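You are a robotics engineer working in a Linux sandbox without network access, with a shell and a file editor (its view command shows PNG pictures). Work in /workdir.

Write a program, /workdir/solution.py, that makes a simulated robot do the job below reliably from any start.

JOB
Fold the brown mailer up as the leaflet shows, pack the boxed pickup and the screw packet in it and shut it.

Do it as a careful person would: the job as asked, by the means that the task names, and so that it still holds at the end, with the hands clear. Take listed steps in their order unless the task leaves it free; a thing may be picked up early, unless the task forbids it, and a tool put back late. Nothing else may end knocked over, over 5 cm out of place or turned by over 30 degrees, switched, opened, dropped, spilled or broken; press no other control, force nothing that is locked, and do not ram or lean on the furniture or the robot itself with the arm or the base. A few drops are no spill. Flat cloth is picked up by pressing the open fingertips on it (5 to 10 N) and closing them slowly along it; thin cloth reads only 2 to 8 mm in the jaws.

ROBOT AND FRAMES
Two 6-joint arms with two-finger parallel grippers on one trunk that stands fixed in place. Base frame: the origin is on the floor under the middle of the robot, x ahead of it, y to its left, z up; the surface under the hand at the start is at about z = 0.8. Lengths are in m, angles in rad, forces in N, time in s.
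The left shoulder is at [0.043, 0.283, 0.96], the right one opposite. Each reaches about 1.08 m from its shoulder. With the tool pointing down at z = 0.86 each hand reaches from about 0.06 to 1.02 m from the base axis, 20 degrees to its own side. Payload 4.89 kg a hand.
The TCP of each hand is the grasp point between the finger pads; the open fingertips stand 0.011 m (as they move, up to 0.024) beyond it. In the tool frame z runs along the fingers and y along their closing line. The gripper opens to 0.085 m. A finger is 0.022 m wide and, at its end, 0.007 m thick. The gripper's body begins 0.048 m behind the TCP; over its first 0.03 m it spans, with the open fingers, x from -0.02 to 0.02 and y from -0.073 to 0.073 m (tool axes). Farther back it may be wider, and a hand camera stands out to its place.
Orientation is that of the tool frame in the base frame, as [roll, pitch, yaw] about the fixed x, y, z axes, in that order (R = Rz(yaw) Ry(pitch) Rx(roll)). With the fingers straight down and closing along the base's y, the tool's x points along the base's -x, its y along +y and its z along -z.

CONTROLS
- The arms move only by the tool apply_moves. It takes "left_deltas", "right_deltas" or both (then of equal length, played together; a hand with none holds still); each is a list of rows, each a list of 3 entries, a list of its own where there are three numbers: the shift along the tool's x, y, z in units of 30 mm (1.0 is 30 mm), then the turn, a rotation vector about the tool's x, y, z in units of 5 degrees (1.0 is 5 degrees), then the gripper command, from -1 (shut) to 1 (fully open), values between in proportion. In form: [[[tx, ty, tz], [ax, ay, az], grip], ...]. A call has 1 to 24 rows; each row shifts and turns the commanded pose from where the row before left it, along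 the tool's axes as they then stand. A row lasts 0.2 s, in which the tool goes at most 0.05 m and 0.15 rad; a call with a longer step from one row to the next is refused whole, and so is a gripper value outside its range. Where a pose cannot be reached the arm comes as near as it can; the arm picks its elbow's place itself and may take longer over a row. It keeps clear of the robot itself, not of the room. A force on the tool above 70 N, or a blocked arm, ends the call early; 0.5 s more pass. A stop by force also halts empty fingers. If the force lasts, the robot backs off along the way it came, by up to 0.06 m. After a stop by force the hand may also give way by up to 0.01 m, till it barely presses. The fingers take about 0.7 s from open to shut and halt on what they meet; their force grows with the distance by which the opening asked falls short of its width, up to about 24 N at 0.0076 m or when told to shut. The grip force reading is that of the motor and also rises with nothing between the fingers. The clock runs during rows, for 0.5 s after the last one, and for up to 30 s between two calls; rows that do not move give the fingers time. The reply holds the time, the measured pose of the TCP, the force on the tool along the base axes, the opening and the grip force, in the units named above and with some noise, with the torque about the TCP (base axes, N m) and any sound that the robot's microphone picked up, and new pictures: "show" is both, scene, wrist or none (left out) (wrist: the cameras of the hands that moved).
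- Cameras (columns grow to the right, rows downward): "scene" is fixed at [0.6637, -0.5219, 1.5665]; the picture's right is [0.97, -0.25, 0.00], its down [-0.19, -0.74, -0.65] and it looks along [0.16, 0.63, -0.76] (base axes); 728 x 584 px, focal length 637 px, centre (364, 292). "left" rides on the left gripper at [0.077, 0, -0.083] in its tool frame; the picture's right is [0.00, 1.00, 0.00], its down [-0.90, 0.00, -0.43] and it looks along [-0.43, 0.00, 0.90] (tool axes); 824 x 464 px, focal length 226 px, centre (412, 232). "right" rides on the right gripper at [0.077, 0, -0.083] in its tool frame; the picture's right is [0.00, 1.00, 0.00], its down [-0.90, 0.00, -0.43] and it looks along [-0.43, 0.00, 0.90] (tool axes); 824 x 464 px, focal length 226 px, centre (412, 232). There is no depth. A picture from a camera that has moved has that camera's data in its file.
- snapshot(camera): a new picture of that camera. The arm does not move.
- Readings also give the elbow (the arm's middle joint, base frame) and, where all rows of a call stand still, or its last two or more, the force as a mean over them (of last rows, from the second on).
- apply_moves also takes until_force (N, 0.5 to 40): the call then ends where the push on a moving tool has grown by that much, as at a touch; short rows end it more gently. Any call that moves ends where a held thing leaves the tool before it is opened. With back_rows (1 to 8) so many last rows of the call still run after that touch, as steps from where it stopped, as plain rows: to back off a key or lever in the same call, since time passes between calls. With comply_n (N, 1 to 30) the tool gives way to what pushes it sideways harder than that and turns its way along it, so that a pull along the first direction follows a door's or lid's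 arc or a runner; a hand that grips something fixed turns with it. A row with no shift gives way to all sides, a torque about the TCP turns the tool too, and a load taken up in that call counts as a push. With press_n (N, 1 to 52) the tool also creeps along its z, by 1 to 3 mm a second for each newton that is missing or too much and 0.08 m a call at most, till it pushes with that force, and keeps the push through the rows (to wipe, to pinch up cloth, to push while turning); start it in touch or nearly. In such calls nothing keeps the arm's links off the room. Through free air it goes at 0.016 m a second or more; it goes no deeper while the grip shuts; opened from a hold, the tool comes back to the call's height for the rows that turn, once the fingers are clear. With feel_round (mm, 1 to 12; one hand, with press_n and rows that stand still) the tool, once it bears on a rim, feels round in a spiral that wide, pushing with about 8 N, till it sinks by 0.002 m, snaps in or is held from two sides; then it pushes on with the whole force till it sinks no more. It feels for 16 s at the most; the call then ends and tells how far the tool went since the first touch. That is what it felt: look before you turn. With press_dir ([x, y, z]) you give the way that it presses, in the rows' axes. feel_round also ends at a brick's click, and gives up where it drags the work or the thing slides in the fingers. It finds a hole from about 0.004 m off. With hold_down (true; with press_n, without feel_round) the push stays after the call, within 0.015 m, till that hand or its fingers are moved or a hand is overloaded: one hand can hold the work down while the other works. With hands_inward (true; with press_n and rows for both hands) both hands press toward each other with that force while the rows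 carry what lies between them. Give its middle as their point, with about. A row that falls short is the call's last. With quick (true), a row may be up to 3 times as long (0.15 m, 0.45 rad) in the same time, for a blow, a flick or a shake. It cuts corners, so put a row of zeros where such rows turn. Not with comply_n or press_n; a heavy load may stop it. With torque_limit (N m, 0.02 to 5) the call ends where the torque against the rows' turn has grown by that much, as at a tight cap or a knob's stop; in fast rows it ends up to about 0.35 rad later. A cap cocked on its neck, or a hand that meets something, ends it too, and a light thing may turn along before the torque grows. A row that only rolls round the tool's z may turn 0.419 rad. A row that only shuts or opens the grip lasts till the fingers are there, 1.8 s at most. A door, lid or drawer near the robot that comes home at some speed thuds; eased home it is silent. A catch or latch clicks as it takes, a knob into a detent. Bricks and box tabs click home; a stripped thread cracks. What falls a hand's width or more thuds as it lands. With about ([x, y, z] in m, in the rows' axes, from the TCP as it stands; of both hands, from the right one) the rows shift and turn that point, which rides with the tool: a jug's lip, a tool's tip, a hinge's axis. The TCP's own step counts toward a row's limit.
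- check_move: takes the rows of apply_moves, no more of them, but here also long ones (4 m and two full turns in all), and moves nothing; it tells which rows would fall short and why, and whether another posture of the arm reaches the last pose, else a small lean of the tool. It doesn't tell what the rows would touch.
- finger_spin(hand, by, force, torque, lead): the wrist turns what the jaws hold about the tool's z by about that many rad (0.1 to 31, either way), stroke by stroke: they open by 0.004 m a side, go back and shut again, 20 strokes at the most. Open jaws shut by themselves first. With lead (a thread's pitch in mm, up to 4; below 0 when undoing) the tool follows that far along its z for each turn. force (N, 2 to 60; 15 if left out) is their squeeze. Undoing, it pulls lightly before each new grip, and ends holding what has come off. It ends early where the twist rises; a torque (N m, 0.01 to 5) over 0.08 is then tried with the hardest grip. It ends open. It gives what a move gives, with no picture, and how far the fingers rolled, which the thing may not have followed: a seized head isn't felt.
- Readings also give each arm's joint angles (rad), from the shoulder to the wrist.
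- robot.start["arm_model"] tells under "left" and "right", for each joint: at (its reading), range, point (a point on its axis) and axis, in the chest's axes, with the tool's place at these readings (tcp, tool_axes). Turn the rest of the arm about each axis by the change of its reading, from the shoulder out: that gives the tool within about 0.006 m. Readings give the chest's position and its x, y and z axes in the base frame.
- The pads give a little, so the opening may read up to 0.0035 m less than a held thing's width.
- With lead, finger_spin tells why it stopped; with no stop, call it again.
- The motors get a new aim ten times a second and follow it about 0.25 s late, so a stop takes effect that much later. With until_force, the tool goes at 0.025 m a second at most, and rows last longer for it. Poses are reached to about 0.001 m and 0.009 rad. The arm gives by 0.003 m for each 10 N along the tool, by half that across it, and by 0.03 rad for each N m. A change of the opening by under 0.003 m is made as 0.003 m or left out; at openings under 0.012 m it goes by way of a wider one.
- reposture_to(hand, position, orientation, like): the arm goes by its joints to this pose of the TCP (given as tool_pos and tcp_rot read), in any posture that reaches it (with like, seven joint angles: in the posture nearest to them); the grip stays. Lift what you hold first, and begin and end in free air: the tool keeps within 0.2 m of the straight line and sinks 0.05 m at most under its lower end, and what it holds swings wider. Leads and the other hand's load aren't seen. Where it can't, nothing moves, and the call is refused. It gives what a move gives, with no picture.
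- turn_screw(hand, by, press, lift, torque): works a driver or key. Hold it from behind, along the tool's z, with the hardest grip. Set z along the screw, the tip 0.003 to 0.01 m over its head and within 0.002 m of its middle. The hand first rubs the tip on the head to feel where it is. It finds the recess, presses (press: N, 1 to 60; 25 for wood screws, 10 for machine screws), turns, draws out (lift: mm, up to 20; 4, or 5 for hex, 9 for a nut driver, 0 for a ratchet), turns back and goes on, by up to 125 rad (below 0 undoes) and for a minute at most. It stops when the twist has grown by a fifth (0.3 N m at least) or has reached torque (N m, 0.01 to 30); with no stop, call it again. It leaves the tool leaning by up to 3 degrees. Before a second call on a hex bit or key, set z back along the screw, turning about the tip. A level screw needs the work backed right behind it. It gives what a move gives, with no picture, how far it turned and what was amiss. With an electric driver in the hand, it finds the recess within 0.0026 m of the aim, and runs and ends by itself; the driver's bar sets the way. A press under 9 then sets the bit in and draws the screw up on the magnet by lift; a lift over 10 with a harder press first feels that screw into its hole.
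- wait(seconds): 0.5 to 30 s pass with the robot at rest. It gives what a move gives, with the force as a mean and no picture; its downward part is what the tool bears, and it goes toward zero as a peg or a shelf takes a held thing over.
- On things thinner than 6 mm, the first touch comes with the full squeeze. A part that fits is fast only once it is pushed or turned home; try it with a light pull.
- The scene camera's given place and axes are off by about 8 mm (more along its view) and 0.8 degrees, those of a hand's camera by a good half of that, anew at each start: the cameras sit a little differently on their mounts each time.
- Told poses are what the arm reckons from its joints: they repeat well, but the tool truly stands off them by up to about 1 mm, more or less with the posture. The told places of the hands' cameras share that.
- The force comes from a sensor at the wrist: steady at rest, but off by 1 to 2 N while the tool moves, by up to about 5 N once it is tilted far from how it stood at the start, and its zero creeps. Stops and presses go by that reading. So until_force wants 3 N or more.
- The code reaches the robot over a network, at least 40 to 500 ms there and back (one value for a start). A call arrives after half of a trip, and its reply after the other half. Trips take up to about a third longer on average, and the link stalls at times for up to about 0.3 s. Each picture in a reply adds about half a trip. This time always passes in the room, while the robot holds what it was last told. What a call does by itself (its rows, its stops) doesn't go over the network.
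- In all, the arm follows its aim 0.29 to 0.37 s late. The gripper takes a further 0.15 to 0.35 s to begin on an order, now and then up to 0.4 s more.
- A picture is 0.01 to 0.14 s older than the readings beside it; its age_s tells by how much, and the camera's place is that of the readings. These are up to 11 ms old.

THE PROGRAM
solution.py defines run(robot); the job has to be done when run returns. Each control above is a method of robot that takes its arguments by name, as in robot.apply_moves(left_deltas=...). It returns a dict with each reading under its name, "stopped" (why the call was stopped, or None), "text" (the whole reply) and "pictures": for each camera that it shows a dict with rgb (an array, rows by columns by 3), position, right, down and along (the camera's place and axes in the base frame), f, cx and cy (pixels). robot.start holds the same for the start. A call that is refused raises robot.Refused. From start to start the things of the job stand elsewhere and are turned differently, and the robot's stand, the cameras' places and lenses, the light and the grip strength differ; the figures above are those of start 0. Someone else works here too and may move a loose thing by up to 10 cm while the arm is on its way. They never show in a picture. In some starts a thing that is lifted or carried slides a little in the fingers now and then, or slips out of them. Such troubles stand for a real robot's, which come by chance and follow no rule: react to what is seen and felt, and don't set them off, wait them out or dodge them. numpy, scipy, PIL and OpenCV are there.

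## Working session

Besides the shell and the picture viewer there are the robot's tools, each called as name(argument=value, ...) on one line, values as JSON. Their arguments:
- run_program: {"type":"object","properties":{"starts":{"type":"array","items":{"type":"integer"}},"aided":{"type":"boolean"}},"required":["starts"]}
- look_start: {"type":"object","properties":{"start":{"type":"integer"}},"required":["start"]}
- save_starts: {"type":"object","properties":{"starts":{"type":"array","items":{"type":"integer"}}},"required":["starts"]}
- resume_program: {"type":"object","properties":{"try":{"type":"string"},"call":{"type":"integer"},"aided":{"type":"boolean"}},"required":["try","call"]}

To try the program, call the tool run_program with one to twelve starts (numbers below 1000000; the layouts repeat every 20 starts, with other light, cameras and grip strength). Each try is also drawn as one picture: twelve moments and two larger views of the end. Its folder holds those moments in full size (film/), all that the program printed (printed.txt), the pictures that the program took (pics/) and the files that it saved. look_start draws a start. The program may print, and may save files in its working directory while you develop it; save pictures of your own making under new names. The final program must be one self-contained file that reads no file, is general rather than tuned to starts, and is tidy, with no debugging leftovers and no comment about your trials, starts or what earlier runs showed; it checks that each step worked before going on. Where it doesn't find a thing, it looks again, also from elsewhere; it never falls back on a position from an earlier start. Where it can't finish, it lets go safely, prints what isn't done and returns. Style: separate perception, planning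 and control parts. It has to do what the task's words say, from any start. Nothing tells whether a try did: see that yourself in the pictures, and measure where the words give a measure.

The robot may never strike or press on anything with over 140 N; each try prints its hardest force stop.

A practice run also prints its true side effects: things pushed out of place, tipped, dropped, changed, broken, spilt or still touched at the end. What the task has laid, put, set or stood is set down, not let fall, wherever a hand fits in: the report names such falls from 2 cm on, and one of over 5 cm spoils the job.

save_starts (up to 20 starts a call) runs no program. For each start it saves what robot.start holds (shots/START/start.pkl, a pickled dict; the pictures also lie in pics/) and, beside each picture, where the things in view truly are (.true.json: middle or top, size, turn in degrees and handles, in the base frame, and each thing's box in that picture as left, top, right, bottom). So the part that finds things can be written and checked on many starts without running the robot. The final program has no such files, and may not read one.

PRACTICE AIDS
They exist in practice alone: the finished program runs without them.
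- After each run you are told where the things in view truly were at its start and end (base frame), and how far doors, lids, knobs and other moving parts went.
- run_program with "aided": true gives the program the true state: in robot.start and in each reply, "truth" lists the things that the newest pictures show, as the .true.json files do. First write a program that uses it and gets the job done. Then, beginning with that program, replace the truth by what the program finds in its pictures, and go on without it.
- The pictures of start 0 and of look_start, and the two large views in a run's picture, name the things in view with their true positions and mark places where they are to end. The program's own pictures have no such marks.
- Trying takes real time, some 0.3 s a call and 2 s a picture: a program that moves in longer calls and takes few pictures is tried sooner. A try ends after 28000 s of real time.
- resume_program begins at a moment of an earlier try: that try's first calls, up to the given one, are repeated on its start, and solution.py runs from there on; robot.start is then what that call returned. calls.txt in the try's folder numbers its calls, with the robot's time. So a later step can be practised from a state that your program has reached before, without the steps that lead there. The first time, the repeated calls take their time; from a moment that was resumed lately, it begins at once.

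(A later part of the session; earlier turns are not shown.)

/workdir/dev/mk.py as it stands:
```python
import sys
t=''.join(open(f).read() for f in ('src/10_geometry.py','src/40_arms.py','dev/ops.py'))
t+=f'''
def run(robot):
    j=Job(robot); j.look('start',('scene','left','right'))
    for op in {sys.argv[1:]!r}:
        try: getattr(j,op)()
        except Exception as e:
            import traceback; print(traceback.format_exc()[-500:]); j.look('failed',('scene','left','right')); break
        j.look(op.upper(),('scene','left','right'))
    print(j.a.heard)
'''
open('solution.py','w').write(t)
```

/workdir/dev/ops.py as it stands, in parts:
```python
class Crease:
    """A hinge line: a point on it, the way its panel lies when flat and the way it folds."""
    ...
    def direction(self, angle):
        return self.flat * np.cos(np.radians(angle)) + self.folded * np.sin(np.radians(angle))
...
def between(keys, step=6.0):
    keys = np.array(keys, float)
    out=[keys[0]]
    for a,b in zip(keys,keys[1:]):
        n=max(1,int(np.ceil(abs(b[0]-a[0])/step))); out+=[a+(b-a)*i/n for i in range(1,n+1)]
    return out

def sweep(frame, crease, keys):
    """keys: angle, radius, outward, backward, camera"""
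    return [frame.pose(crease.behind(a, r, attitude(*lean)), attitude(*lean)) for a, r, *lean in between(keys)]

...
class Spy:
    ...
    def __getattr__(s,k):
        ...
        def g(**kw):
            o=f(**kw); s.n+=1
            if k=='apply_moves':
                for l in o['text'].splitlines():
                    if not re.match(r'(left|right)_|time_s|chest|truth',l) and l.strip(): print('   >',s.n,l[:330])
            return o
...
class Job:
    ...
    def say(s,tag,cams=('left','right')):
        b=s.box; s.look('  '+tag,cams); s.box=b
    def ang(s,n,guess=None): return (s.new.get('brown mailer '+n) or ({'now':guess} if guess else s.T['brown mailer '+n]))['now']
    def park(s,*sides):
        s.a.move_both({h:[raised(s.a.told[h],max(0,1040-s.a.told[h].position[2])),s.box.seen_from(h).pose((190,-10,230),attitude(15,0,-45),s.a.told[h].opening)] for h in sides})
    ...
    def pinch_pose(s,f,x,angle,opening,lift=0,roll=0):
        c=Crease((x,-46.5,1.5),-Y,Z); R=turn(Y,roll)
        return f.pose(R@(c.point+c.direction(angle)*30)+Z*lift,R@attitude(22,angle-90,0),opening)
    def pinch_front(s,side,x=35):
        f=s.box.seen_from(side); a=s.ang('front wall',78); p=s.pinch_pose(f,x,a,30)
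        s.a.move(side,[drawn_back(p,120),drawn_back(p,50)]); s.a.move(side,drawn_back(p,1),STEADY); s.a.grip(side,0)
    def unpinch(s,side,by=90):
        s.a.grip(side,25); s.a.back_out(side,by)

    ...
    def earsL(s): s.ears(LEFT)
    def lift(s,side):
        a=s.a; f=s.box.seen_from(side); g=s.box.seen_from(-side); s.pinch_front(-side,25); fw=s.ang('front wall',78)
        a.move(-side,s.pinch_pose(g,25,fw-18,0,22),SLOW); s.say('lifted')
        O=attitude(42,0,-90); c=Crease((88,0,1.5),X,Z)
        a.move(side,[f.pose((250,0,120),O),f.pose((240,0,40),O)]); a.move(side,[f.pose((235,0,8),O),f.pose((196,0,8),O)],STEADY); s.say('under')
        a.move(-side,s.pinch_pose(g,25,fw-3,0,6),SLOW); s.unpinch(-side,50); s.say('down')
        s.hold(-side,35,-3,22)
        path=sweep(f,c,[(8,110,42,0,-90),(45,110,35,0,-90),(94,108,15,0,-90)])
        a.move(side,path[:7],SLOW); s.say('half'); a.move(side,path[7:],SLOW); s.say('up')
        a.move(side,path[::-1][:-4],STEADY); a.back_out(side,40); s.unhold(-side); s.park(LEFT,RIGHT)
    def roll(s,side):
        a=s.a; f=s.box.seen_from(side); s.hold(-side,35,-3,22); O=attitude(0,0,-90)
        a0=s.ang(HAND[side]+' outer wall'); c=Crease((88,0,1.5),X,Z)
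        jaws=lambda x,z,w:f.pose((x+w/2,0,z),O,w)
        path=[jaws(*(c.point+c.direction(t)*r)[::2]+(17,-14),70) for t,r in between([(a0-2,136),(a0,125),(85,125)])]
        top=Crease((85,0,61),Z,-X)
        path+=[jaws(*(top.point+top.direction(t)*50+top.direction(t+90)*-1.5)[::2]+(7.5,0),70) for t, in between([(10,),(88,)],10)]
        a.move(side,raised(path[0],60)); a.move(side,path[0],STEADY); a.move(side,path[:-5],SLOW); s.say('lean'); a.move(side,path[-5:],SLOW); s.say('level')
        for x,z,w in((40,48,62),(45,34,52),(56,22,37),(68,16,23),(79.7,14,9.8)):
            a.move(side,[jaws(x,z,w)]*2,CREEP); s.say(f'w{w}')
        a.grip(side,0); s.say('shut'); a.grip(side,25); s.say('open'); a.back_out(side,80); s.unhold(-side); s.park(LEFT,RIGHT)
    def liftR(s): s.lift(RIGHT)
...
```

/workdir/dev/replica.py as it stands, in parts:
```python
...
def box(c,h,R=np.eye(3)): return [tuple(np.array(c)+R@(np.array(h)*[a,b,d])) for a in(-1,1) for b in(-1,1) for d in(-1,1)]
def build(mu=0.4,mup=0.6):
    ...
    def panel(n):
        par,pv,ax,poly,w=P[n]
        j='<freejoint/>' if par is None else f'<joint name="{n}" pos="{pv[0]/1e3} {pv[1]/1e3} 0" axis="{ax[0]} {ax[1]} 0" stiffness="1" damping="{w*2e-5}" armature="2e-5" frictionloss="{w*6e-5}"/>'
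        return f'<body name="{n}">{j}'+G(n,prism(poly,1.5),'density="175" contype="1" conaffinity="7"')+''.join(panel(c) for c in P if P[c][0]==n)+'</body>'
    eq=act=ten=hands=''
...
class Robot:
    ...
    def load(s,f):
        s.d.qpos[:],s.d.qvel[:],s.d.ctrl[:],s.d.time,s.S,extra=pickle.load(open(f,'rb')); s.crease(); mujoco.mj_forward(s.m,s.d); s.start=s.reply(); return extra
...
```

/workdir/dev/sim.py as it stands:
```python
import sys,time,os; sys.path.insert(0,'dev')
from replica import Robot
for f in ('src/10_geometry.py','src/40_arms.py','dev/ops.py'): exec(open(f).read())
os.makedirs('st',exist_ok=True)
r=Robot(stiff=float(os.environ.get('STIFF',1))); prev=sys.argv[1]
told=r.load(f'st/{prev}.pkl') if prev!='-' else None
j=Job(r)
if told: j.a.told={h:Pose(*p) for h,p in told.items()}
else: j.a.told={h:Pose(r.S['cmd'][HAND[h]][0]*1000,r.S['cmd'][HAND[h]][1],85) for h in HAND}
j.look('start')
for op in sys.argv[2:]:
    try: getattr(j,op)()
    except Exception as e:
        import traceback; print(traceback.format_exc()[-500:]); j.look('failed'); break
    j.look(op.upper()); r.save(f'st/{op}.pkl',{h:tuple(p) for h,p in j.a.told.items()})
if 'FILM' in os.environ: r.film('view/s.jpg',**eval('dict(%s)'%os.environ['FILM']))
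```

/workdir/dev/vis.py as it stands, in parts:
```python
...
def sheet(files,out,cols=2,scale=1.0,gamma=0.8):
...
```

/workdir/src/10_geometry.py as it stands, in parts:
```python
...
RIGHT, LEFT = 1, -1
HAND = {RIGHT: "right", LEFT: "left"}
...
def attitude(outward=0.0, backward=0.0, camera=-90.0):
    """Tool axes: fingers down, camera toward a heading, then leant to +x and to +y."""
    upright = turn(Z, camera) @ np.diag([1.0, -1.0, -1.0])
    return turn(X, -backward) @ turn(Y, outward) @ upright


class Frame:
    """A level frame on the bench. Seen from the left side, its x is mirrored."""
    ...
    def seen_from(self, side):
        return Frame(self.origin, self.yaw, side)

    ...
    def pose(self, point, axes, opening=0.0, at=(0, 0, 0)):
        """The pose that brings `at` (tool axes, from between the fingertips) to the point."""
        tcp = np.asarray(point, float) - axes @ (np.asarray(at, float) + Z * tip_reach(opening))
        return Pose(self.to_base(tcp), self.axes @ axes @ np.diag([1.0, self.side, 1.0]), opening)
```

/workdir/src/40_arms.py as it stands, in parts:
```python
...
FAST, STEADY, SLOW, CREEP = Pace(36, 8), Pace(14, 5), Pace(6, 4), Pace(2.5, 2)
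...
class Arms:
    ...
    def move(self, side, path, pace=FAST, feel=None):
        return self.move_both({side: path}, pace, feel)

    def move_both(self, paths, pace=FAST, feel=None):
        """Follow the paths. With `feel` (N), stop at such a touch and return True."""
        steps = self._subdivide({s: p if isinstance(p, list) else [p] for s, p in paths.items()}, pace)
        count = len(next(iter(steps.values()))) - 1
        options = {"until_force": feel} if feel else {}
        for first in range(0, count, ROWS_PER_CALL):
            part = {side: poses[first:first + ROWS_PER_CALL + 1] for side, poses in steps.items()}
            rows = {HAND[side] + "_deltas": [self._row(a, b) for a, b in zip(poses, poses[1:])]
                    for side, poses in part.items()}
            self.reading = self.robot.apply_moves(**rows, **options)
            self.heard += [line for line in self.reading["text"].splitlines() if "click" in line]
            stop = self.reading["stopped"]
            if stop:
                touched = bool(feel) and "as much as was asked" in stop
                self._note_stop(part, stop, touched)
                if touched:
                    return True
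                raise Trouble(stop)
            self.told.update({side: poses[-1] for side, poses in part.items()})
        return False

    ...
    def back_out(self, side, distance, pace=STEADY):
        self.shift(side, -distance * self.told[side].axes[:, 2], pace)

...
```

```bash
cd /workdir && python3 - <<'E'
import pickle,re,collections,sys,glob
sys.path.insert(0,'dev'); import vis
st,told,am,out=pickle.load(open('runs/017_start13/checks.pkl','rb'))
c=collections.Counter((len(p),re.sub(r'-?\d+\.?\d*','#',t)[:260]) for p,t in out)
for k,v in c.most_common(14): print(v,k)
F=sorted(glob.glob('runs/017_start13/pics/*.png'))[-3:]; vis.sheet(F,'view/a.jpg',2,.7,.6)
print(am['left']['range'],am['left']['point'],am['left']['axis'],am['left']['at'])
E
```

```text
174 (1, 'every row is in reach')
168 (2, 'every row is in reach')
57 (1, "right hand would fall short: row # (row #: the arm would meet the robot's body; short by # m and # rad; no clear posture reaches the last pose from here; it does with the tool turned by [#, #, #] rad about the base axes)")
36 (2, 'left hand would fall short: row # (row #: the arm would meet the other arm; short by # m and # rad; another posture of the arm reaches the last pose)\nright hand would fall short: row # (row #: the arm would meet the other arm; short by # m and # rad; another p')
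25 (1, "right hand would fall short: row # (row #: the arm would meet the robot's body; short by # m and # rad; no clear posture reaches the last pose from here)")
20 (1, "left hand would fall short: row # (row #: the arm would meet the robot's body; short by # m and # rad; no clear posture reaches the last pose from here; it does with the tool turned by [#, #, #] rad about the base axes)")
12 (1, "right hand would fall short: row # (row #: the arm would meet the robot's body; short by # m and # rad; another posture of the arm reaches the last pose)")
11 (2, 'left hand would fall short: row # (row #: the arm would meet the other arm; short by # m and # rad; another posture of the arm reaches the last pose)')
10 (1, "left hand would fall short: row # (row #: the arm would meet the robot's body; short by # m and # rad; no clear posture reaches the last pose from here)")
5 (2, 'right hand would fall short: row # (row #: the arm would meet the other arm; short by # m and # rad; another posture of the arm reaches the last pose)')
1 (1, "left hand would fall short: row # (row #: the arm would meet the robot's body; short by # m and # rad; another posture of the arm reaches the last pose)")
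1 (1, 'right hand would fall short: row # (row #: the arm would meet the other arm; short by # m and # rad; no clear posture reaches the last pose from here; it does with the tool turned by [#, #, #] rad about the base axes)')
[[-2.96706, 2.96706], [-1.65806, 1.95477], [0.0, 0.0], [0.03491, 2.86234], [-1.15192, 4.76475], [-2.96706, 2.96706], [-3.05433, 3.05433]] [[0.06, 0.42, 0.0], [0.1537, 0.3187, 0.0], [0.1537, 0.3187, 0.0], [-0.0397, 0.3183, 0.4005], [0.2476, 0.584, 0.4231], [0.3339, 0.4908, 0.4231], [0.4073, 0.5587, 0.3231]] [[0.0, 0.0, -1.0], [-0.679, 0.7341, 0.0], [0.0, 0.0, 0.0], [-0.679, 0.7341, 0.0], [0.679, -0.7341, 0.0], [0.7341, 0.679, -0.0002], [0.0, 0.0003, 1.0]] [-0.74648, -0.34121, 0.00017, 1.85424, 1.51285, 1.57045, -0.7463]
```

View /workdir/view/a.jpg

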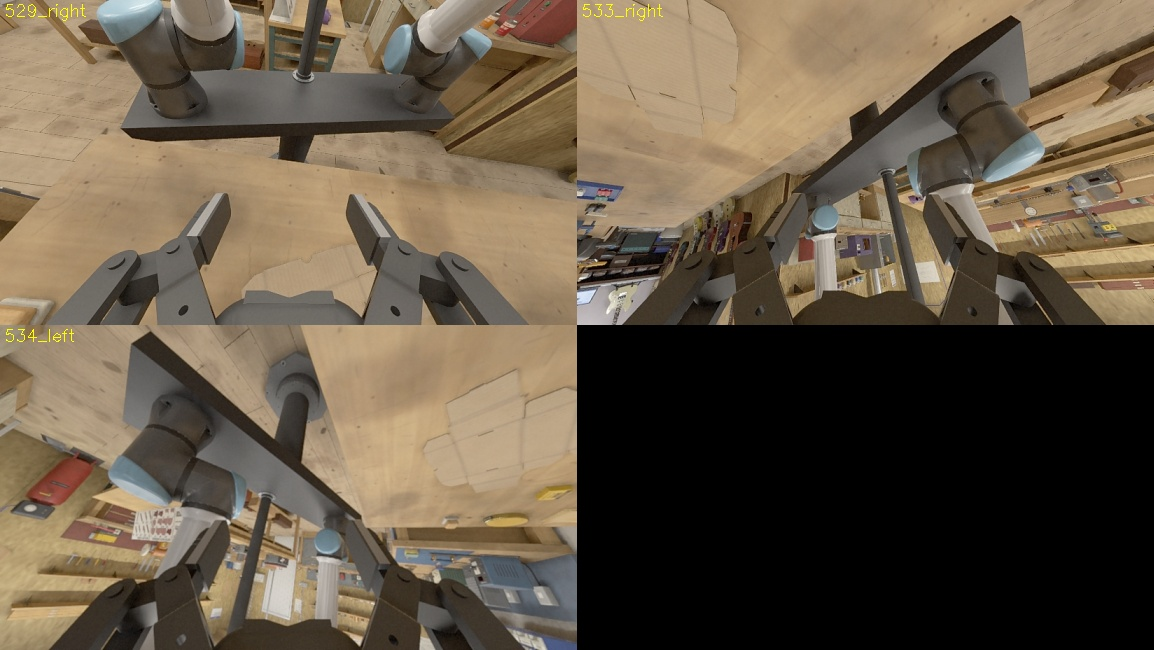

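```bash
cd /workdir && cat > dev/kin.py <<'E'
import numpy as np,pickle
from scipy.spatial.transform import Rotation as Rot
_st,_told,AM,_out=pickle.load(open('/workdir/runs/017_start13/checks.pkl','rb'))
IDX=[0,1,3,4,5,6]
M={h:{k:np.array(v,float) for k,v in AM[h].items()} for h in('left','right')}
def rod(a,t):
    K=np.array([[0,-a[2],a[1]],[a[2],0,-a[0]],[-a[1],a[0],0]]); return np.eye(3)+np.sin(t)*K+(1-np.cos(t))*K@K
def fk(h,q):
    m=M[h]; R=np.eye(3); t=np.array([0,0,.96]); P=[];A=[]
    for i,k in enumerate(IDX):
        a=m['axis'][k]/np.linalg.norm(m['axis'][k]); p=m['point'][k]; P.append(R@p+t); A.append(R@a); r=rod(a,q[i]-m['at'][k]); t=t+R@(p-r@p); R=R@r
    return R@m['tcp']+t,R@m['tool_axes'].T,np.array(P),np.array(A)
def ik(h,q,p,R):
    q=q.copy()
    for _ in range(12):
        t,r,P,A=fk(h,q); e=np.r_[p-t,Rot.from_matrix(R@r.T).as_rotvec()]
        if abs(e).max()<2e-4: break
        J=np.r_[np.cross(A,t-P).T,A.T]; q+=np.clip(np.linalg.solve(J.T@J+1e-5*np.eye(6),J.T@e),-.3,.3)
    return q,abs(e).max()
def caps(h,q):
    t,R,P,A=fk(h,q); n=(P[1]-P[0]); n/=np.linalg.norm(n); z=np.array([0,0,1.]); up=P[2]+.131*n; w=(P[5]-P[4])/.1; x,y,tz=R.T
    return {'base':(P[0]-.1*z,P[0]+.02*z,.06),'sh':(P[1]-.1*n,P[1]+.02*n,.06),'upper':(P[1],P[1]+(up-P[1])*.94,.05),'elbow':(P[2]+.02*n,P[2]+.14*n,.055),'fore':(P[2],P[3],.038),
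      'w1':(P[3]-.02*n,P[3]+.12*n,.04),'w2':(P[4]-.01*w,P[4]+.11*w,.04),'w3':(P[5]-.02*tz,t-.11*tz,.04),'knuckle':(t-.068*tz-.055*y,t-.068*tz+.055*y,.018),'fingers':(t-.06*tz,t,.018),'cam':(t+.083*x-.096*tz,t-.05*x-.11*tz,.022)}
def sd(a,b):
    u=a[1]-a[0];v=b[1]-b[0];w=a[0]-b[0];A=u@u;B=u@v;C=v@v;D=u@w;E=v@w;n=A*C-B*B
    s=np.clip((B*E-C*D)/n,0,1) if n>1e-12 else 0; t=np.clip((B*s+E)/C,0,1); s=np.clip((B*t-D)/A,0,1)
    return np.linalg.norm(w+s*u-t*v)-a[2]-b[2]
FAR=['w1','w2','w3','knuckle','fingers','cam']
def body(h,q):
    c=caps(h,q); D={(a,b):sd(c[a],c[b]) for a in FAR for b in('base','sh','upper')}; D.update({(a,'fore'):sd(c[a],c['fore']) for a in FAR[3:]})
    for a in FAR:
        D[a,'plate']=min(np.linalg.norm(np.maximum([p[0]-.16,p[2]-.797],0)) for p in c[a][:2])-c[a][2]
        D[a,'pole']=sd(c[a],(np.array([-.05,0,.8]),np.array([-.05,0,1.6]),.02))
    k=min(D,key=D.get); return D[k],k
def other(ql,qr):
    a=caps('left',ql);b=caps('right',qr); D={(i,j):sd(a[i],b[j]) for i in FAR+['fore','elbow'] for j in FAR+['fore','elbow']}; k=min(D,key=D.get); return D[k],k
def limits(h,q):
    r=M[h]['range'][IDX]; m=np.minimum(q-r[:,0],r[:,1]-q); return m.min(),int(m.argmin())
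Q0={h:np.array(_st[h+'_joint angles'])[IDX] for h in M}
def follow(h,q,p,R):
    t,r,_,_=fk(h,q); v=Rot.from_matrix(r.T@R).as_rotvec(); n=int(max(np.linalg.norm(v)/.3,np.linalg.norm(p-t)/.08))+1
    for i in range(1,n+1): q,e=ik(h,q,t+(p-t)*i/n,r@Rot.from_rotvec(v*i/n).as_matrix())
    return q,e
if __name__=='__main__':
    H={1:'right',-1:'left'}; rows={1:[],2:[]}
    for P,t in _out:
        Q={H[s]:follow(H[s],Q0[H[s]],p[0]/1e3,p[1])[0] for s,p in P.items()}
        d=body(*list(Q.items())[0]) if len(P)==1 else other(Q['left'],Q['right']); rows[len(P)].append((round(d[0]*1e3),'short' in t,d[1]))
    for k,r in rows.items():
        r.sort(); print('ok lowest',[(a,c) for a,b,c in r if not b][:9]); print('bad highest',[(a,c) for a,b,c in r if b][-16:])
E
python3 dev/kin.py
```

```text
ok lowest [(-5, ('cam', 'pole')), (1, ('cam', 'plate')), (13, ('fingers', 'plate')), (13, ('w2', 'pole')), (21, ('w2', 'plate')), (22, ('fingers', 'plate')), (27, ('cam', 'sh')), (27, ('fingers', 'plate')), (28, ('cam', 'sh'))]
bad highest [(16, ('w2', 'upper')), (17, ('w2', 'sh')), (18, ('cam', 'sh')), (18, ('w1', 'base')), (20, ('w2', 'upper')), (20, ('w2', 'upper')), (22, ('w2', 'upper')), (23, ('w1', 'base')), (25, ('w2', 'upper')), (27, ('knuckle', 'sh')), (27, ('w1', 'base')), (30, ('knuckle', 'sh')), (32, ('cam', 'sh')), (33, ('w2', 'upper')), (35, ('w1', 'base')), (119, ('cam', 'fore'))]
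ok lowest [(-58, ('w2', 'w2')), (-55, ('w2', 'w3')), (-53, ('w3', 'cam')), (-50, ('w2', 'cam')), (-47, ('w2', 'cam')), (-43, ('cam', 'cam')), (-42, ('cam', 'cam')), (-42, ('cam', 'w2')), (-41, ('w3', 'cam'))]
bad highest [(-25, ('cam', 'w2')), (-24, ('cam', 'w2')), (-22, ('cam', 'knuckle')), (-22, ('w2', 'w2')), (-21, ('w3', 'w2')), (-20, ('knuckle', 'cam')), (-14, ('w2', 'cam')), (-12, ('knuckle', 'w3')), (-8, ('cam', 'w2')), (-8, ('knuckle', 'fingers')), (-8, ('w3', 'cam')), (-6, ('w3', 'cam')), (-4, ('cam', 'knuckle')), (-4, ('w2', 'knuckle')), (3, ('w3', 'knuckle')), (18, ('w3', 'w2'))]
```

```bash
cd /workdir && cat > dev/reach.py <<'E'
import sys,pickle,numpy as np; sys.path.insert(0,'dev')
from kin import *
for op in sys.argv[1:]:
    o,yaw,log=pickle.load(open(f'st/{op}.log','rb')); log=log[::3]; line=[]; oth=(9,)
    for x in (.30,.36,.42,.48,.55,.62):
        w=(9,)
        for a in(-14,14):
            T=rod([0,0,1],np.radians(a-90-yaw)); Q=dict(Q0); last={}
            for i,(B,_) in enumerate(log):
                for h in Q:
                    if h in last and np.allclose(last[h],B[h][0]): continue
                    last[h]=B[h][0]; Q[h],e=follow(h,Q[h],T@(B[h][0]-o/1e3)+[x,0,.8],T@B[h][1]); d,k=body(h,Q[h]); l,j=limits(h,Q[h])
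                    if l<.1: d,k=l/10-.01,('joint',str(j))
                    if e>.003: d,k=-.099,('reach',)
                    if i>4: w=min(w,(d,h[0],a,i*3,'-'.join(k)))
                if x==.48: d,k=other(Q['left'],Q['right']); oth=min(oth,(d,i*3,k))
        line.append(f"{x}:"+('ok' if w[0]>.045 else f"{w[0]*1e3:.0f}({w[1]}{w[2]:+d} #{w[3]} {w[4]})"))
    print(op,len(log)*3,*line,'| other %.0f'%(oth[0]*1e3),oth[1:])
E
python3 - <<'E'
t=open('/workdir/dev/sim.py').read()
t=t.replace("    try: getattr(j,op)()","    r.log=[]; b=j.box\n    try: getattr(j,op)(); import pickle; pickle.dump((b.origin,b.yaw,r.log),open(f'st/{op}.log','wb'))")
open('/workdir/dev/sim.py','w').write(t)
t=open('/workdir/dev/ops.py').read()
t=t.replace("(left|right)_|time_s","(left|right)(_| joints)|time_s")
open('/workdir/dev/ops.py','w').write(t)
t=open('/workdir/src/40_arms.py').read()
t=t.replace('''            stop = self.reading["stopped"]
''','''            short = re.search(".*out of reach.*", self.reading["text"])
            stop = self.reading["stopped"] or (short and short.group())
''')
open('/workdir/src/40_arms.py','w').write(t)
E
python3 dev/sim.py - front back1 back2 earsR earsL > /dev/null; time python3 dev/reach.py front back1 back2 earsR
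```

```text
front 153 0.3:-5(r-14 #48 fingers-plate) 0.36:36(r+14 #48 cam-plate) 0.42:38(r-14 #48 cam-plate) 0.48:ok 0.55:ok 0.62:ok | other 45 (111, ('knuckle', 'knuckle'))
back1 189 0.3:-3(l-14 #60 joint-2) 0.36:38(l+14 #30 cam-fore) 0.42:ok 0.48:ok 0.55:ok 0.62:-99(r+14 #168 reach) | other 72 (132, ('w2', 'fingers'))Traceback (most recent call last):
  File "/workdir/dev/reach.py", line 4, in <module>
    o,yaw,log=pickle.load(open(f'st/{op}.log','rb')); log=log[::3]; line=[]; oth=(9,)
                          ~~~~^^^^^^^^^^^^^^^^^^^^^
FileNotFoundError: [Errno 2] No such file or directory: 'st/back2.log'

real	0m3.062s
user	0m3.227s
sys	0m0.032s
```

```bash
cd /workdir && python3 dev/sim.py - front back1 back2 | cut -c1-200 | tail -24
```

```text
  over #19 ([403, 0, 802], -87, 0) fw=139 lfe=-6 rfe=-6 L[ 1  1 42]w0 e11 R[-1 -4 19]w0 e5
       L+pad~base 47; L-pad~base 30; R+pad~front wall 4; R-pad~front wall 17
FRONT #25 ([403, -1, 802], -87, 0) fw=75 L[0 0 0]w0 e0 R[0 0 0]w0 e0
       L+pad~base 46; R+pad~front wall 1; R-pad~front wall 17
  pinched #31 ([403, -1, 802], -87, 0) fw=75 L[0 0 0]w3 e0 R[0 0 0]w0 e0
       L+pad~front wall 27; L-pad~front wall 27
  tilted #36 ([431, 0, 823], -87, 19) fw=61 L[ 0  0 -1]w3 e0 R[0 0 0]w0 e0
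       L+pad~front wall 26; L-pad~front wall 27
  under #41 ([431, 8, 820], -82, 16) bw=2 fw=59 l=4 rlw=6 row=2 L[-8 -9 -1]w3 e3 R[ 8 11  3]w0 e3
       L+pad~front wall 26; L-pad~front wall 32; R-coupler~right lid wing 17
  down #47 ([434, 18, 802], -84, 0) fw=75 L[0 0 0]w23 e0 R[0 0 0]w0 e0
       L+pad~front wall 22; L-pad~front wall 32; R-coupler~right lid wing 17; R-pad~tuck flap 1
  up #55 ([432, 18, 802], -84, 0) fw=75 L[ 0 -1 37]w0 e11 R[0 0 0]w0 e0
       L+pad~base 20; L-pad~base 21
BACK1 #62 ([433, 18, 802], -84, 0) fw=75 L[0 0 0]w0 e0 R[0 0 0]w0 e0
       L+pad~base 20; L-pad~base 20
Traceback (most recent call last):
  File "/workdir/dev/sim.py", line 13, in <module>
    try: getattr(j,op)(); import pickle; pickle.dump((b.origin,b.yaw,r.log),open(f'st/{op}.log','wb'))
         ~~~~~~~~~~~~~^^
  File "<string>", line 98, in back2
AssertionError

failed #65 ([433, 18, 802], -84, 0) fw=75 L[0 0 0]w0 e0 R[0 0 0]w0 e0
```

```bash
cd /workdir && sed -i 's/density="175"/density="330"/' dev/replica.py && cat >> dev/ops.py <<'E'
    def carry(s):
        a=s.a; s.pinch_front(LEFT); fw=s.ang('front wall',78)
        a.move(LEFT,s.pinch_pose(s.box.seen_from(LEFT),35,fw,0,2),SLOW); s.box=Frame([530,-30,800],-92)
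        a.move(LEFT,[s.pinch_pose(s.box.seen_from(LEFT),35,fw,0,k) for k in(2,0)],STEADY); s.unpinch(LEFT); s.park(LEFT,RIGHT)
E
python3 dev/sim.py - front back1 back2 carry earsR earsL liftR rollR > /tmp/o; grep -A1 "tilted\|EARSL" /tmp/o | cut -c1-200; sed -n '/lifted/,$p' /tmp/o | sed 's/ L+pad~base [0-9]*; L-pad~base [0-9]*;*//' | cut -c1-200;  python3 dev/reach.py back2 earsR liftR rollR
```

```text
  tilted #36 ([432, 0, 815], -87, 8) fw=50 L[ 0  0 -1]w3 e0 R[0 0 0]w0 e0
       L+pad~front wall 27; L-pad~front wall 27
--
EARSL #162 ([530, -30, 802], -92, 0) bw=67 fw=75 lbe=90 lfe=91 l=10 rbe=90 rfe=91 L[0 0 0]w0 e0 R[0 0 0]w0 e0
       R+pad~base 14; R-pad~base 14
  lifted #169 ([529, -31, 822], -93, 1) bw=67 fw=57 lbe=90 lfe=91 l=10 rbe=90 rfe=91 L[0 1 0]w3 e0 R[0 0 0]w0 e0
       L+pad~front wall 28; L-pad~front wall 28
  under #174 ([527, -20, 819], -91, 7) bw=67 fw=61 lbe=90 lfe=91 l=10 rbe=90 rfe=91 riw=13 row=3 rwt=11 L[-17  -6  -1]w4 e3 R[17  4  4]w0 e4
       L+pad~front wall 26; L-pad~front wall 33; R+follower~right inner wall 14; R+pad~right inner wall 13
  down #180 ([531, -11, 802], -91, 0) bw=67 fw=75 lbe=90 lfe=91 l=10 rbe=90 rfe=91 riw=5 row=2 rwt=4 L[0 0 0]w23 e0 R[0 0 0]w0 e0
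       L+pad~front wall 25; L-pad~front wall 30; R+follower~right inner wall 15; R+pad~right inner wall 10
  half #187 ([531, -11, 802], -91, 0) bw=67 fw=75 lbe=90 lfe=91 l=10 rbe=90 rfe=91 riw=4 rwt=3 L[ 4  0 39]w0 e11 R[0 0 0]w0 e0
      
  up #191 ([531, -11, 802], -91, 0) bw=67 fw=75 lbe=90 lfe=91 l=10 rbe=90 rfe=91 riw=4 rwt=3 L[ 1  0 39]w0 e11 R[0 0 0]w0 e0
      
LIFTR #198 ([531, -11, 802], -91, 0) bw=67 fw=75 lbe=90 lfe=91 l=10 rbe=90 rfe=91 riw=4 rwt=3 L[0 0 0]w0 e0 R[0 0 0]w0 e0
      
  lean #209 ([531, -10, 802], -91, 0) bw=67 fw=75 lbe=90 lfe=91 l=10 rbe=90 rfe=91 riw=4 rwt=3 L[ 0  0 38]w0 e11 R[0 0 0]w69 e0
       R+pad~bench 14; R-pad~bench 14
  level #213 ([531, -10, 802], -91, 0) bw=67 fw=75 lbe=90 lfe=91 l=10 rbe=90 rfe=91 riw=4 rwt=3 L[ 0  0 39]w0 e11 R[0 0 0]w69 e0
      
  w62 #217 ([531, -10, 802], -91, 0) bw=67 fw=75 lbe=90 lfe=91 l=10 rbe=90 rfe=91 riw=4 rwt=3 L[ 0  0 40]w0 e11 R[0 0 0]w61 e0
      
  w52 #221 ([531, -10, 802], -91, 0) bw=67 fw=75 lbe=90 lfe=91 l=10 rbe=90 rfe=91 riw=4 rwt=3 L[ 0  0 41]w0 e11 R[0 0 0]w51 e0
      
  w37 #225 ([531, -10, 802], -91, 0) bw=67 fw=75 lbe=90 lfe=91 l=10 rbe=90 rfe=91 riw=4 rwt=3 L[ 0  0 39]w0 e11 R[0 0 0]w36 e0
      
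  w23 #229 ([531, -10, 802], -91, 0) bw=67 fw=75 lbe=90 lfe=91 l=10 rbe=90 rfe=91 riw=4 rwt=3 L[ 0  0 39]w0 e11 R[0 0 0]w21 e0
      
  w9.8 #233 ([531, -10, 802], -91, 0) bw=67 fw=75 lbe=90 lfe=91 l=10 rbe=90 rfe=91 riw=4 rwt=3 L[ 0  0 40]w0 e11 R[0 0 0]w8 e0
      
  shut #237 ([532, -10, 802], -90, 0) bw=67 fw=75 lbe=90 lfe=91 l=10 rbe=90 rfe=89 riw=4 rwt=3 L[ 0  6 18]w0 e11 R[ 0 -3 -3]w3 e0
       R+pad~right front ear 29; R-pad~right front ear 28
  open #241 ([532, -10, 802], -90, 0) bw=67 fw=75 lbe=90 lfe=91 l=10 rbe=90 rfe=91 riw=4 rwt=3 L[ 0  0 39]w0 e11 R[0 0 0]w23 e0
       R+pad~right front ear 18; R-pad~right front ear 17
ROLLR #247 ([532, -11, 802], -90, 0) bw=67 fw=75 lbe=90 lfe=91 l=10 rbe=90 rfe=91 riw=4 rwt=3 L[0 0 0]w0 e0 R[0 0 0]w23 e0
      
back2 147 0.3:-14(l+14 #21 joint-2) 0.36:-1(l+14 #21 joint-2) 0.42:ok 0.48:ok 0.55:ok 0.62:-99(r+14 #33 reach) | other 111 (99, ('cam', 'fingers'))
earsR 186 0.3:-172(r-14 #138 joint-3) 0.36:-25(r-14 #33 joint-2) 0.42:-11(r-14 #30 joint-2) 0.48:ok 0.55:ok 0.62:ok | other 13 (138, ('cam', 'knuckle'))
liftR 135 0.3:-46(r-14 #114 cam-sh) 0.36:-22(r-14 #27 cam-sh) 0.42:-4(r-14 #33 joint-2) 0.48:ok 0.55:ok 0.62:ok | other 75 (99, ('cam', 'knuckle'))
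rollR 162 0.3:-8(r-14 #33 joint-2) 0.36:ok 0.42:ok 0.48:ok 0.55:ok 0.62:ok | other 5 (108, ('cam', 'knuckle'))
```

```bash
cd /workdir && python3 - <<'E'
t=open('dev/ops.py').read()
i=t.index("    def lift(s,side):"); j=t.index("        a0=s.ang(HAND[side]+' outer wall')")
new='''    def lift(s,side):
        a=s.a; f=s.box.seen_from(side); g=s.box.seen_from(-side); s.pinch_front(-side,35); fw=s.ang('front wall',78)
        a.move(-side,s.pinch_pose(g,35,fw-18,0,36,8),SLOW); s.say('lifted')
        O=attitude(58,0,-180); c=Crease((88,0,1.5),X,Z)
        a.move(side,[f.pose((260,0,130),O),f.pose((250,0,40),O)]); a.move(side,[f.pose((235,0,26),O),f.pose((200,0,26),O)],STEADY); s.say('under')
        a.move(-side,s.pinch_pose(g,35,fw,0,-1),SLOW); s.say('down')
        path=[f.pose(c.point+c.direction(t)*125,attitude(l,0,-180),at=(12,0,-22)) for t,l in between([(22,58),(40,58),(55,40)])]+sweep(f,c,[(62,105,38,0,-180),(94,105,38,0,-180)])
        a.move(side,path[:7],SLOW); s.say('half'); a.move(side,path[7:],SLOW); s.say('up')
        a.move(side,path[::-1][:-3],STEADY); a.back_out(side,60); s.unpinch(-side); s.park(LEFT,RIGHT)
    def roll(s,side):
        a=s.a; f=s.box.seen_from(side); s.pinch_front(-side,35); O=attitude(0,0,-90)
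'''
t=t[:i]+new+t[j:]
t=t.replace("a0=s.ang(HAND[side]+' outer wall');","a0=s.ang(HAND[side]+' outer wall',42); assert a0>25;")
open('dev/ops.py','w').write(t)
E
cat > dev/q.sh <<'E'
python3 dev/sim.py "$@" | sed -E 's/ [LR][+-]pad~(base|front wall) [0-9]*;*//g; s/ [LR]\[ ?0 +0 +0\]w0 e0//g' | grep -v '^ *$' | cut -c1-210
E
sh dev/q.sh earsL liftR rollR;  python3 dev/reach.py liftR rollR
```

```text
start #2 ([530, -30, 802], -92, 0) bw=67 fw=75 lbe=90 lfe=91 l=10 rbe=90 rfe=91
  lifted #9 ([530, -30, 835], -92, 7) bw=67 fw=56 lbe=90 lfe=91 l=10 rbe=90 rfe=91 L[ 0 -1 -1]w3 e0
  under #14 ([530, -29, 833], -91, 6) bw=66 fw=55 lbe=90 lfe=91 l=10 rbe=90 rfe=91 L[ 0  0 -1]w3 e0
  down #18 ([531, -30, 802], -92, 0) bw=67 fw=74 lbe=90 lfe=91 l=10 rbe=90 rfe=91 riw=5 row=14 rwt=5 L[-2  3  8]w3 e1 R[ 1  0 -1]w0 e0
       R+pad~right inner wall 2; R-pad~right inner wall 1
  half #22 ([530, -30, 802], -92, 0) bw=67 fw=74 lbe=90 lfe=91 l=10 rbe=90 rfe=91 riw=4 row=52 rwt=5 L[-1 -1  3]w3 e1 R[2 1 0]w0 e0
       R-pad~right inner wall 2
  up #26 ([530, -30, 802], -92, 0) bw=67 fw=74 lbe=90 lfe=91 l=10 rbe=90 rfe=91 riw=4 row=90 rwt=4 L[-1 -1  2]w3 e1 R[1 1 0]w0 e0
       R-pad~right inner wall 2
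LIFTR #34 ([530, -30, 802], -92, 0) bw=67 fw=75 lbe=90 lfe=91 l=10 rbe=90 rfe=91 row=42 L[0 0 0]w23 e0
       R-pad~right inner wall 1
  lean #44 ([531, -29, 802], -92, 0) bw=65 fw=74 lbe=90 lfe=91 l=10 rbe=99 rfe=104 riw=15 row=94 rwt=19 L[-2  0  0]w3 e0 R[2 0 2]w69 e1
       R+follower~right inner wall 3; R+pad~right inner wall 3
  level #48 ([531, -29, 802], -92, 0) bw=66 fw=74 lbe=90 lfe=91 l=10 rbe=95 rfe=97 riw=14 row=92 rwt=44 L[ 0  0 -2]w3 e0 R[0 0 3]w67 e1
       R+follower~right inner wall 3; R+pad~right inner wall 3
  w62 #52 ([531, -29, 802], -92, 0) bw=66 fw=74 lbe=90 lfe=91 l=10 rbe=95 rfe=98 riw=14 row=92 rwt=61 L[0 0 0]w3 e0 R[0 0 2]w60 e1
       R+follower~right inner wall 3
  w52 #56 ([530, -29, 802], -92, 0) bw=67 fw=74 lbe=90 lfe=91 l=10 rbe=90 rfe=91 riw=13 row=87 rwt=83 L[0 0 0]w3 e0 R[0 0 3]w52 e1
       R+follower~right inner wall 3; R+pad~right inner wall 3
  w37 #60 ([531, -29, 802], -92, 0) bw=67 fw=74 lbe=90 lfe=91 l=10 rbe=90 rfe=90 riw=28 row=88 rwt=88 L[ 1  1 -1]w3 e0 R[-1 -3  5]w39 e2
       R+pad~right inner wall 6; R-pad~right outer wall 4
  w23 #64 ([531, -29, 802], -92, 0) bw=67 fw=74 lbe=90 lfe=91 l=10 rbe=90 rfe=89 riw=47 row=88 rwt=90 L[ 1  1 -2]w3 e0 R[-1 -2  6]w28 e2
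       R+pad~right inner wall 8; R-pad~right outer wall 14
   *click* right [89. 86. 92.]
  w9.8 #68 ([531, -29, 802], -92, 0) bw=67 fw=74 lbe=90 lfe=91 l=10 rbe=90 rfe=90 riw=91 row=89 rwt=90 L[0 2 1]w3 e0 R[-2  0  6]w18 e2
       R+pad~right inner wall 18; R-pad~right outer wall 29
  shut #72 ([531, -29, 802], -92, 0) bw=67 fw=73 lbe=90 lfe=91 l=10 rbe=89 rfe=90 riw=91 row=89 rwt=90 L[-1 -3  2]w3 e1 R[5 4 6]w18 e2
       R+pad~right inner wall 33; R-pad~right outer wall 36
  open #76 ([531, -29, 802], -92, 0) bw=67 fw=73 lbe=90 lfe=91 l=10 rbe=90 rfe=90 riw=90 row=89 rwt=90 L[0 0 0]w3 e0 R[0 0 0]w23 e0
       R+pad~right inner wall 31; R-pad~right outer wall 33
Traceback (most recent call last):
  File "/workdir/dev/sim.py", line 13, in <module>
    try: getattr(j,op)(); import pickle; pickle.dump((b.origin,b.yaw,r.log),open(f'st/{op}.log','wb'))
         ~~~~~~~~~~~~~^^
  File "<string>", line 137, in rollR
  File "<string>", line 134, in roll
  File "<string>", line 59, in park
  File "<string>", line 58, in move_both
Trouble: stopped in row 6: the force on the tool passed its limit
failed #82 ([528, -40, 969], -98, 25) bw=62 fw=51 lbe=90 lfe=55 l=10 rbe=89 rfe=89 riw=89 row=88 rwt=89 L[16  0 -1]w10 e0 R[-16   0   0]w25 e0
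       L+pad~left front ear 41; R+pad~right inner wall 79
liftR 135 0.3:-99(r-14 #39 reach) 0.36:-36(r-14 #39 knuckle-sh) 0.42:-5(r-14 #48 joint-2) 0.48:ok 0.55:ok 0.62:ok | other 136 (84, ('cam', 'fingers'))
rollR 162 0.3:-8(r-14 #33 joint-2) 0.36:ok 0.42:ok 0.48:ok 0.55:ok 0.62:ok | other 5 (108, ('cam', 'knuckle'))
```

```bash
cd /workdir && sed -i "s/a.back_out(side,80); s.unhold(-side); s.park/a.back_out(side,80); s.unpinch(-side); s.park/" dev/ops.py && sh dev/q.sh liftR rollR | tail -2 && python3 dev/reach.py rollR && python3 dev/mk.py P carry earsR earsL liftR rollR
```

```text
       R+pad~right inner wall 31; R-pad~right outer wall 33
ROLLR #51 ([531, -29, 802], -92, 0) bw=67 fw=72 lbe=90 lfe=91 l=10 rbe=90 rfe=91 riw=90 row=90 rwt=90 L[0 0 0]w23 e0 R[0 0 0]w23 e0
rollR 129 0.3:ok 0.36:ok 0.42:ok 0.48:ok 0.55:ok 0.62:ok | other 53 (78, ('knuckle', 'knuckle'))
```

resume_program(try="015_start13", call=119, aided=true)

```text
start 13: the program ran to its end; ended at 458 s after 141 calls; force stops 0; side effects: none; picture: runs/018_start13/film.png
truly, at the start (base frame, m): brown mailer middle [0.629, -0.102, 0.801], turned -83.0 degrees; boxed pickup middle [0.871, 0.053, 0.809], turned -164.0 degrees; brown mailer inside top [0.633, -0.101, 0.803], turned -83.0 degrees; screw packet middle [0.763, -0.382, 0.808], turned -101.0 degrees; brown mailer right front ear middle [0.567, -0.215, 0.801], turned to -0.0 degrees (shut 90.0, open 0.0); brown mailer right inner wall middle [0.65, -0.283, 0.801], turned to -0.0 degrees (shut 90.0, open 0.0); brown mailer right wall top middle [0.647, -0.252, 0.801], turned to -0.0 degrees (shut 90.0, open 0.0); brown mailer right outer wall middle [0.643, -0.219, 0.801], turned to -0.0 degrees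 (shut 90.0, open 0.0); brown mailer front wall middle [0.554, -0.11, 0.801], turned to -0.0 degrees (shut 90.0, open 0.0); brown mailer right back ear middle [0.715, -0.197, 0.801], turned to 0.0 degrees (shut 90.0, open 0.0); felt polishing block middle [0.539, -0.557, 0.818], turned -104.0 degrees; brown mailer back wall middle [0.705, -0.093, 0.801], turned to -0.0 degrees (shut 90.0, open 0.0); brown mailer right lid wing middle [0.79, -0.182, 0.801], turned to 0.0 degrees (shut 90.0, open 0.0); brown mailer left front ear middle [0.543, -0.006, 0.801], turned to -0.0 degrees (shut 90.0, open 0.0); brown mailer left outer wall middle [0.616, 0.015, 0.801], turned to -0.0 degrees (shut 90.0, open 0.0); brown mailer lid middle [0.779, -0.084, 0.801], turned to -0.0 degrees (shut 90.0, open 0.0)
truly, at the end (base frame, m): brown mailer middle [0.531, -0.031, 0.801], turned -92.0 degrees; boxed pickup middle [0.871, 0.053, 0.809], turned -164.0 degrees; brown mailer inside top [0.535, -0.031, 0.803], turned -92.0 degrees; screw packet middle [0.763, -0.382, 0.808], turned -101.0 degrees; brown mailer right lid wing middle [0.609, -0.125, 0.9], turned to 45.9 degrees (shut 90.0, open 0.0); brown mailer left lid wing middle [0.626, 0.064, 0.895], turned to 11.0 degrees (shut 90.0, open 0.0); brown mailer right wall top middle [0.528, -0.116, 0.862], turned to 71.7 degrees (shut 90.0, open 0.0); brown mailer right outer wall middle [0.528, -0.119, 0.831], turned to 89.7 degrees (shut 90.0, open 0.0); brown mailer right inner wall middle [0.528, -0.112, 0.834], turned to 107.3 degrees (shut 90.0, open 0.0); brown mailer right front ear middle [0.495, -0.115, 0.833], turned to 89.3 degrees (shut 90.0, open 0.0); brown mailer left front ear middle [0.502, 0.056, 0.833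], turned to 87.1 degrees (shut 90.0, open 0.0); brown mailer left back ear middle [0.577, 0.057, 0.835], turned to 77.1 degrees (shut 90.0, open 0.0); brown mailer right back ear middle [0.57, -0.117, 0.836], turned to 89.3 degrees (shut 90.0, open 0.0); brown mailer left inner wall middle [0.538, 0.152, 0.803], turned to 0.7 degrees (shut 90.0, open 0.0); brown mailer left wall top middle [0.536, 0.12, 0.802], turned to 1.0 degrees (shut 90.0, open 0.0); brown mailer tuck flap middle [0.657, -0.035, 0.957], turned to 1.3 degrees (shut 90.0, open 0.0)
truly, parts that move: brown mailer right front ear turns from 90 (shut) to 0 (open) degrees: -0 at the start, -1.7 to 162.7 on the way, 89.3 at the end; brown mailer right inner wall turns from 90 (shut) to 0 (open) degrees: -0 at the start, -0 to 109.4 on the way, 107.3 at the end; brown mailer right wall top turns from 90 (shut) to 0 (open) degrees: -0 at the start, -0 to 84 on the way, 71.7 at the end; brown mailer right outer wall turns from 90 (shut) to 0 (open) degrees: -0 at the start, -0 to 93.6 on the way, 89.7 at the end; brown mailer front wall turns from 90 (shut) to 0 (open) degrees: -0 at the start, -0 to 85.8 on the way, 78.2 at the end; brown mailer right back ear turns from 90 (shut) to 0 (open) degrees: 0 at the start, -1.3 to 145.4 on the way, 89.3 at the end; brown mailer back wall turns from 90 (shut) to 0 (open) degrees: -0 at the start, -0 to 75 on the way, 61.3 at the end; brown mailer right lid wing turns from 90 (shut) to 0 (open) degrees: 0 at the start, 0 to 91.5 on the way, 45.9 at the end
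[535, -31, 801], -92, 0) bw=62 fw=72 lbe=148 lfe=87 llw=11 l=2 rbe=76 rfe=86 L[-1 -1  0]w0 e2 R[ 5  2 26]w0 e11
  free #69 ([535, -30, 801], -92, 0) bw=62 fw=72 lbe=77 lfe=87 llw=11 l=2 rbe=76 rfe=86 L[1 1 0]w0 e1 R[ 5  2 26]w0 e11
EARSL #74 ([534, -30, 801], -92, 0) lbe=77 lfe=87 llw=11 rbe=76 rfe=86 rlw=46 L[1 0 1]w0 e1 R[0 0 1]w0 e1
  lifted #80 ([533, -30, 836], -92, 8) bw=61 fw=59 lbe=77 lfe=87 llw=11 l=2 rbe=76 rfe=86 rlw=46 L[-1  0  1]w3 e1 R[0 0 0]w0 e1
  under #84 ([533, -30, 836], -92, 8) bw=61 fw=59 lbe=77 lfe=87 llw=11 rbe=76 rfe=86 L[-1  1  1]w3 e1 R[ 0 -1  2]w0 e1
  down #87 ([533, -31, 802], -92, 0) bw=61 fw=78 lbe=77 lfe=87 rbe=76 rfe=86 riw=6 row=13 rwt=7 L[0 0 4]w3 e1 R[ 1 -1  2]w0 e1
  half #90 ([533, -31, 802], -92, 0) bw=61 fw=78 lbe=77 lfe=87 rbe=76 rfe=86 riw=6 rlw=46 row=51 rwt=7 L[-2 -1  7]w3 e1 R[ 2 -1  1]w0 e2
  up #93 ([533, -31, 802], -92, 0) bw=61 fw=78 lbe=77 lfe=87 rbe=89 rfe=89 riw=5 rlw=46 row=89 rwt=6 L[-1  0  7]w3 e1 R[ 1 -1  2]w0 e2
LIFTR #101 ([533, -31, 801], -92, 0) lbe=77 lfe=87 llw=11 rbe=76 rfe=86 rlw=46 row=42 L[0 0 0]w25 e1 R[1 0 0]w0 e1
  lean #110 ([531, -30, 802], -92, 0) bw=61 fw=78 lbe=77 lfe=87 rbe=97 rfe=107 riw=14 rlw=46 row=94 rwt=22 L[-2  0  1]w3 e2 R[2 0 1]w70 e2
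  level #113 ([531, -31, 802], -92, 0) bw=61 fw=78 lbe=77 lfe=87 l=2 rbe=95 rfe=102 riw=12 rlw=46 row=93 rwt=75 L[-1  0  2]w3 e2 R[0 0 2]w70 e2
  w62 #116 ([531, -30, 802], -92, 0) bw=61 fw=78 lbe=77 lfe=87 l=2 rbe=90 rfe=98 riw=27 rlw=46 row=90 rwt=84 L[-2  0  1]w3 e2 R[2 0 3]w63 e2
  w52 #119 ([531, -31, 802], -92, 0) bw=61 fw=78 lbe=77 lfe=87 l=2 rbe=90 rfe=96 riw=47 rlw=46 row=90 rwt=83 L[ 0 -1  1]w3 e2 R[1 0 2]w53 e2
  w37 #122 ([531, -31, 802], -92, 0) bw=61 fw=78 lbe=77 lfe=87 l=2 rbe=88 rfe=89 riw=66 rlw=46 row=88 rwt=83 L[-1  0  0]w3 e2 R[-1  0  2]w37 e2
  w23 #125 ([531, -31, 802], -92, 0) bw=61 fw=78 lbe=77 lfe=87 rbe=89 rfe=89 riw=84 rlw=46 row=89 rwt=82 L[ 1 -1  2]w3 e2 R[-1  0  1]w23 e2
  w9.8 #128 ([531, -31, 802], -92, 0) bw=61 fw=78 lbe=77 lfe=87 rbe=89 rfe=89 riw=109 rlw=46 row=90 rwt=71 L[2 1 1]w3 e2 R[-3  0  5]w9 e1
  shut #131 ([531, -31, 802], -92, 0) bw=61 fw=78 lbe=77 lfe=87 rbe=89 rfe=89 riw=109 rlw=46 row=90 rwt=72 L[3 0 0]w3 e2 R[-3  0  5]w9 e1
  open #134 ([531, -31, 802], -92, 0) bw=61 fw=78 lbe=77 lfe=87 rbe=89 rfe=89 riw=107 rlw=46 row=90 rwt=72 L[-1 -1  1]w3 e2 R[1 0 0]w24 e1
ROLLR #141 ([531, -31, 801], -92, 0) lbe=77 lfe=87 llw=11 rbe=89 rfe=89 riw=107 rlw=46 row=90 rwt=72 L[ 0 -1  0]w25 e1 R[0 0 0]w24 e2
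[]
```

```bash
cd /workdir && head -14 runs/018*/printed.txt | cut -c1-170; python3 - <<'E'
import sys,glob
sys.path.insert(0,'dev'); import vis
F=sorted(glob.glob('runs/018_start13/pics/*.png')); print(F[-9:]); vis.sheet([F[-3],F[-2],F[-1],F[-5]],'view/a.jpg',2,.9,.7)
E
```

```text
start #3 ([423, -40, 802], -99, 0) lfe=-2 l=3 rfe=-2 L[-1  0  0]w0 e0 R[0 0 0]w0 e0
P #7 ([423, -40, 802], -99, 0) lfe=-2 l=3 rfe=-2 L[0 0 0]w0 e0 R[ 1 -1  1]w0 e0
CARRY #18 ([529, -30, 801], -92, 0) lfe=-2 rfe=-2 L[0 0 1]w25 e1 R[ 0 -2  1]w0 e1
  ear #27 ([530, -30, 801], -92, 0) bw=70 fw=73 lfe=-2 l=3 rfe=163 L[-2 -5 23]w0 e10 R[2 1 0]w0 e2
  free #31 ([530, -30, 801], -92, 0) bw=70 fw=73 lfe=-2 l=3 rfe=86 L[-2 -5 23]w0 e10 R[0 0 1]w0 e1
  ear #37 ([533, -28, 801], -89, 0) bw=60 fw=73 lfe=-2 l=2 rbe=145 rfe=86 rlw=92 L[-5  2 21]w0 e11 R[ 3 -2  0]w0 e1
  free #41 ([533, -28, 801], -89, 0) bw=65 fw=73 lfe=-2 l=2 rbe=76 rfe=86 rlw=46 L[-5  2 22]w0 e11 R[0 0 1]w0 e0
EARSR #46 ([532, -28, 801], -89, 0) lfe=-2 rbe=76 rfe=86 rlw=46 L[1 0 0]w0 e1 R[0 0 1]w0 e1
  ear #55 ([532, -28, 801], -89, 0) bw=65 fw=73 lfe=166 l=2 rbe=76 rfe=86 rlw=46 L[-2  0  0]w0 e1 R[-1 -7 26]w0 e10
  free #59 ([532, -28, 801], -89, 0) bw=65 fw=72 lfe=87 l=2 rbe=76 rfe=86 rlw=46 L[0 1 0]w0 e1 R[-1 -7 26]w0 e10
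  ear #65 ([535, -31, 801], -92, 0) bw=62 fw=72 lbe=148 lfe=87 llw=11 l=2 rbe=76 rfe=86 L[-1 -1  0]w0 e2 R[ 5  2 26]w0 e11
  free #69 ([535, -30, 801], -92, 0) bw=62 fw=72 lbe=77 lfe=87 llw=11 l=2 rbe=76 rfe=86 L[1 1 0]w0 e1 R[ 5  2 26]w0 e11
EARSL #74 ([534, -30, 801], -92, 0) lbe=77 lfe=87 llw=11 rbe=76 rfe=86 rlw=46 L[1 0 1]w0 e1 R[0 0 1]w0 e1
  lifted #80 ([533, -30, 836], -92, 8) bw=61 fw=59 lbe=77 lfe=87 llw=11 l=2 rbe=76 rfe=86 rlw=46 L[-1  0  1]w3 e1 R[0 0 0]w0 e1
['runs/018_start13/pics/287_left.png', 'runs/018_start13/pics/288_right.png', 'runs/018_start13/pics/290_left.png', 'runs/018_start13/pics/291_right.png', 'runs/018_start13/pics/293_left.png', 'runs/018_start13/pics/294_right.png', 'runs/018_start13/pics/300_scene.png', 'runs/018_start13/pics/301_left.png', 'runs/018_start13/pics/302_right.png']
```

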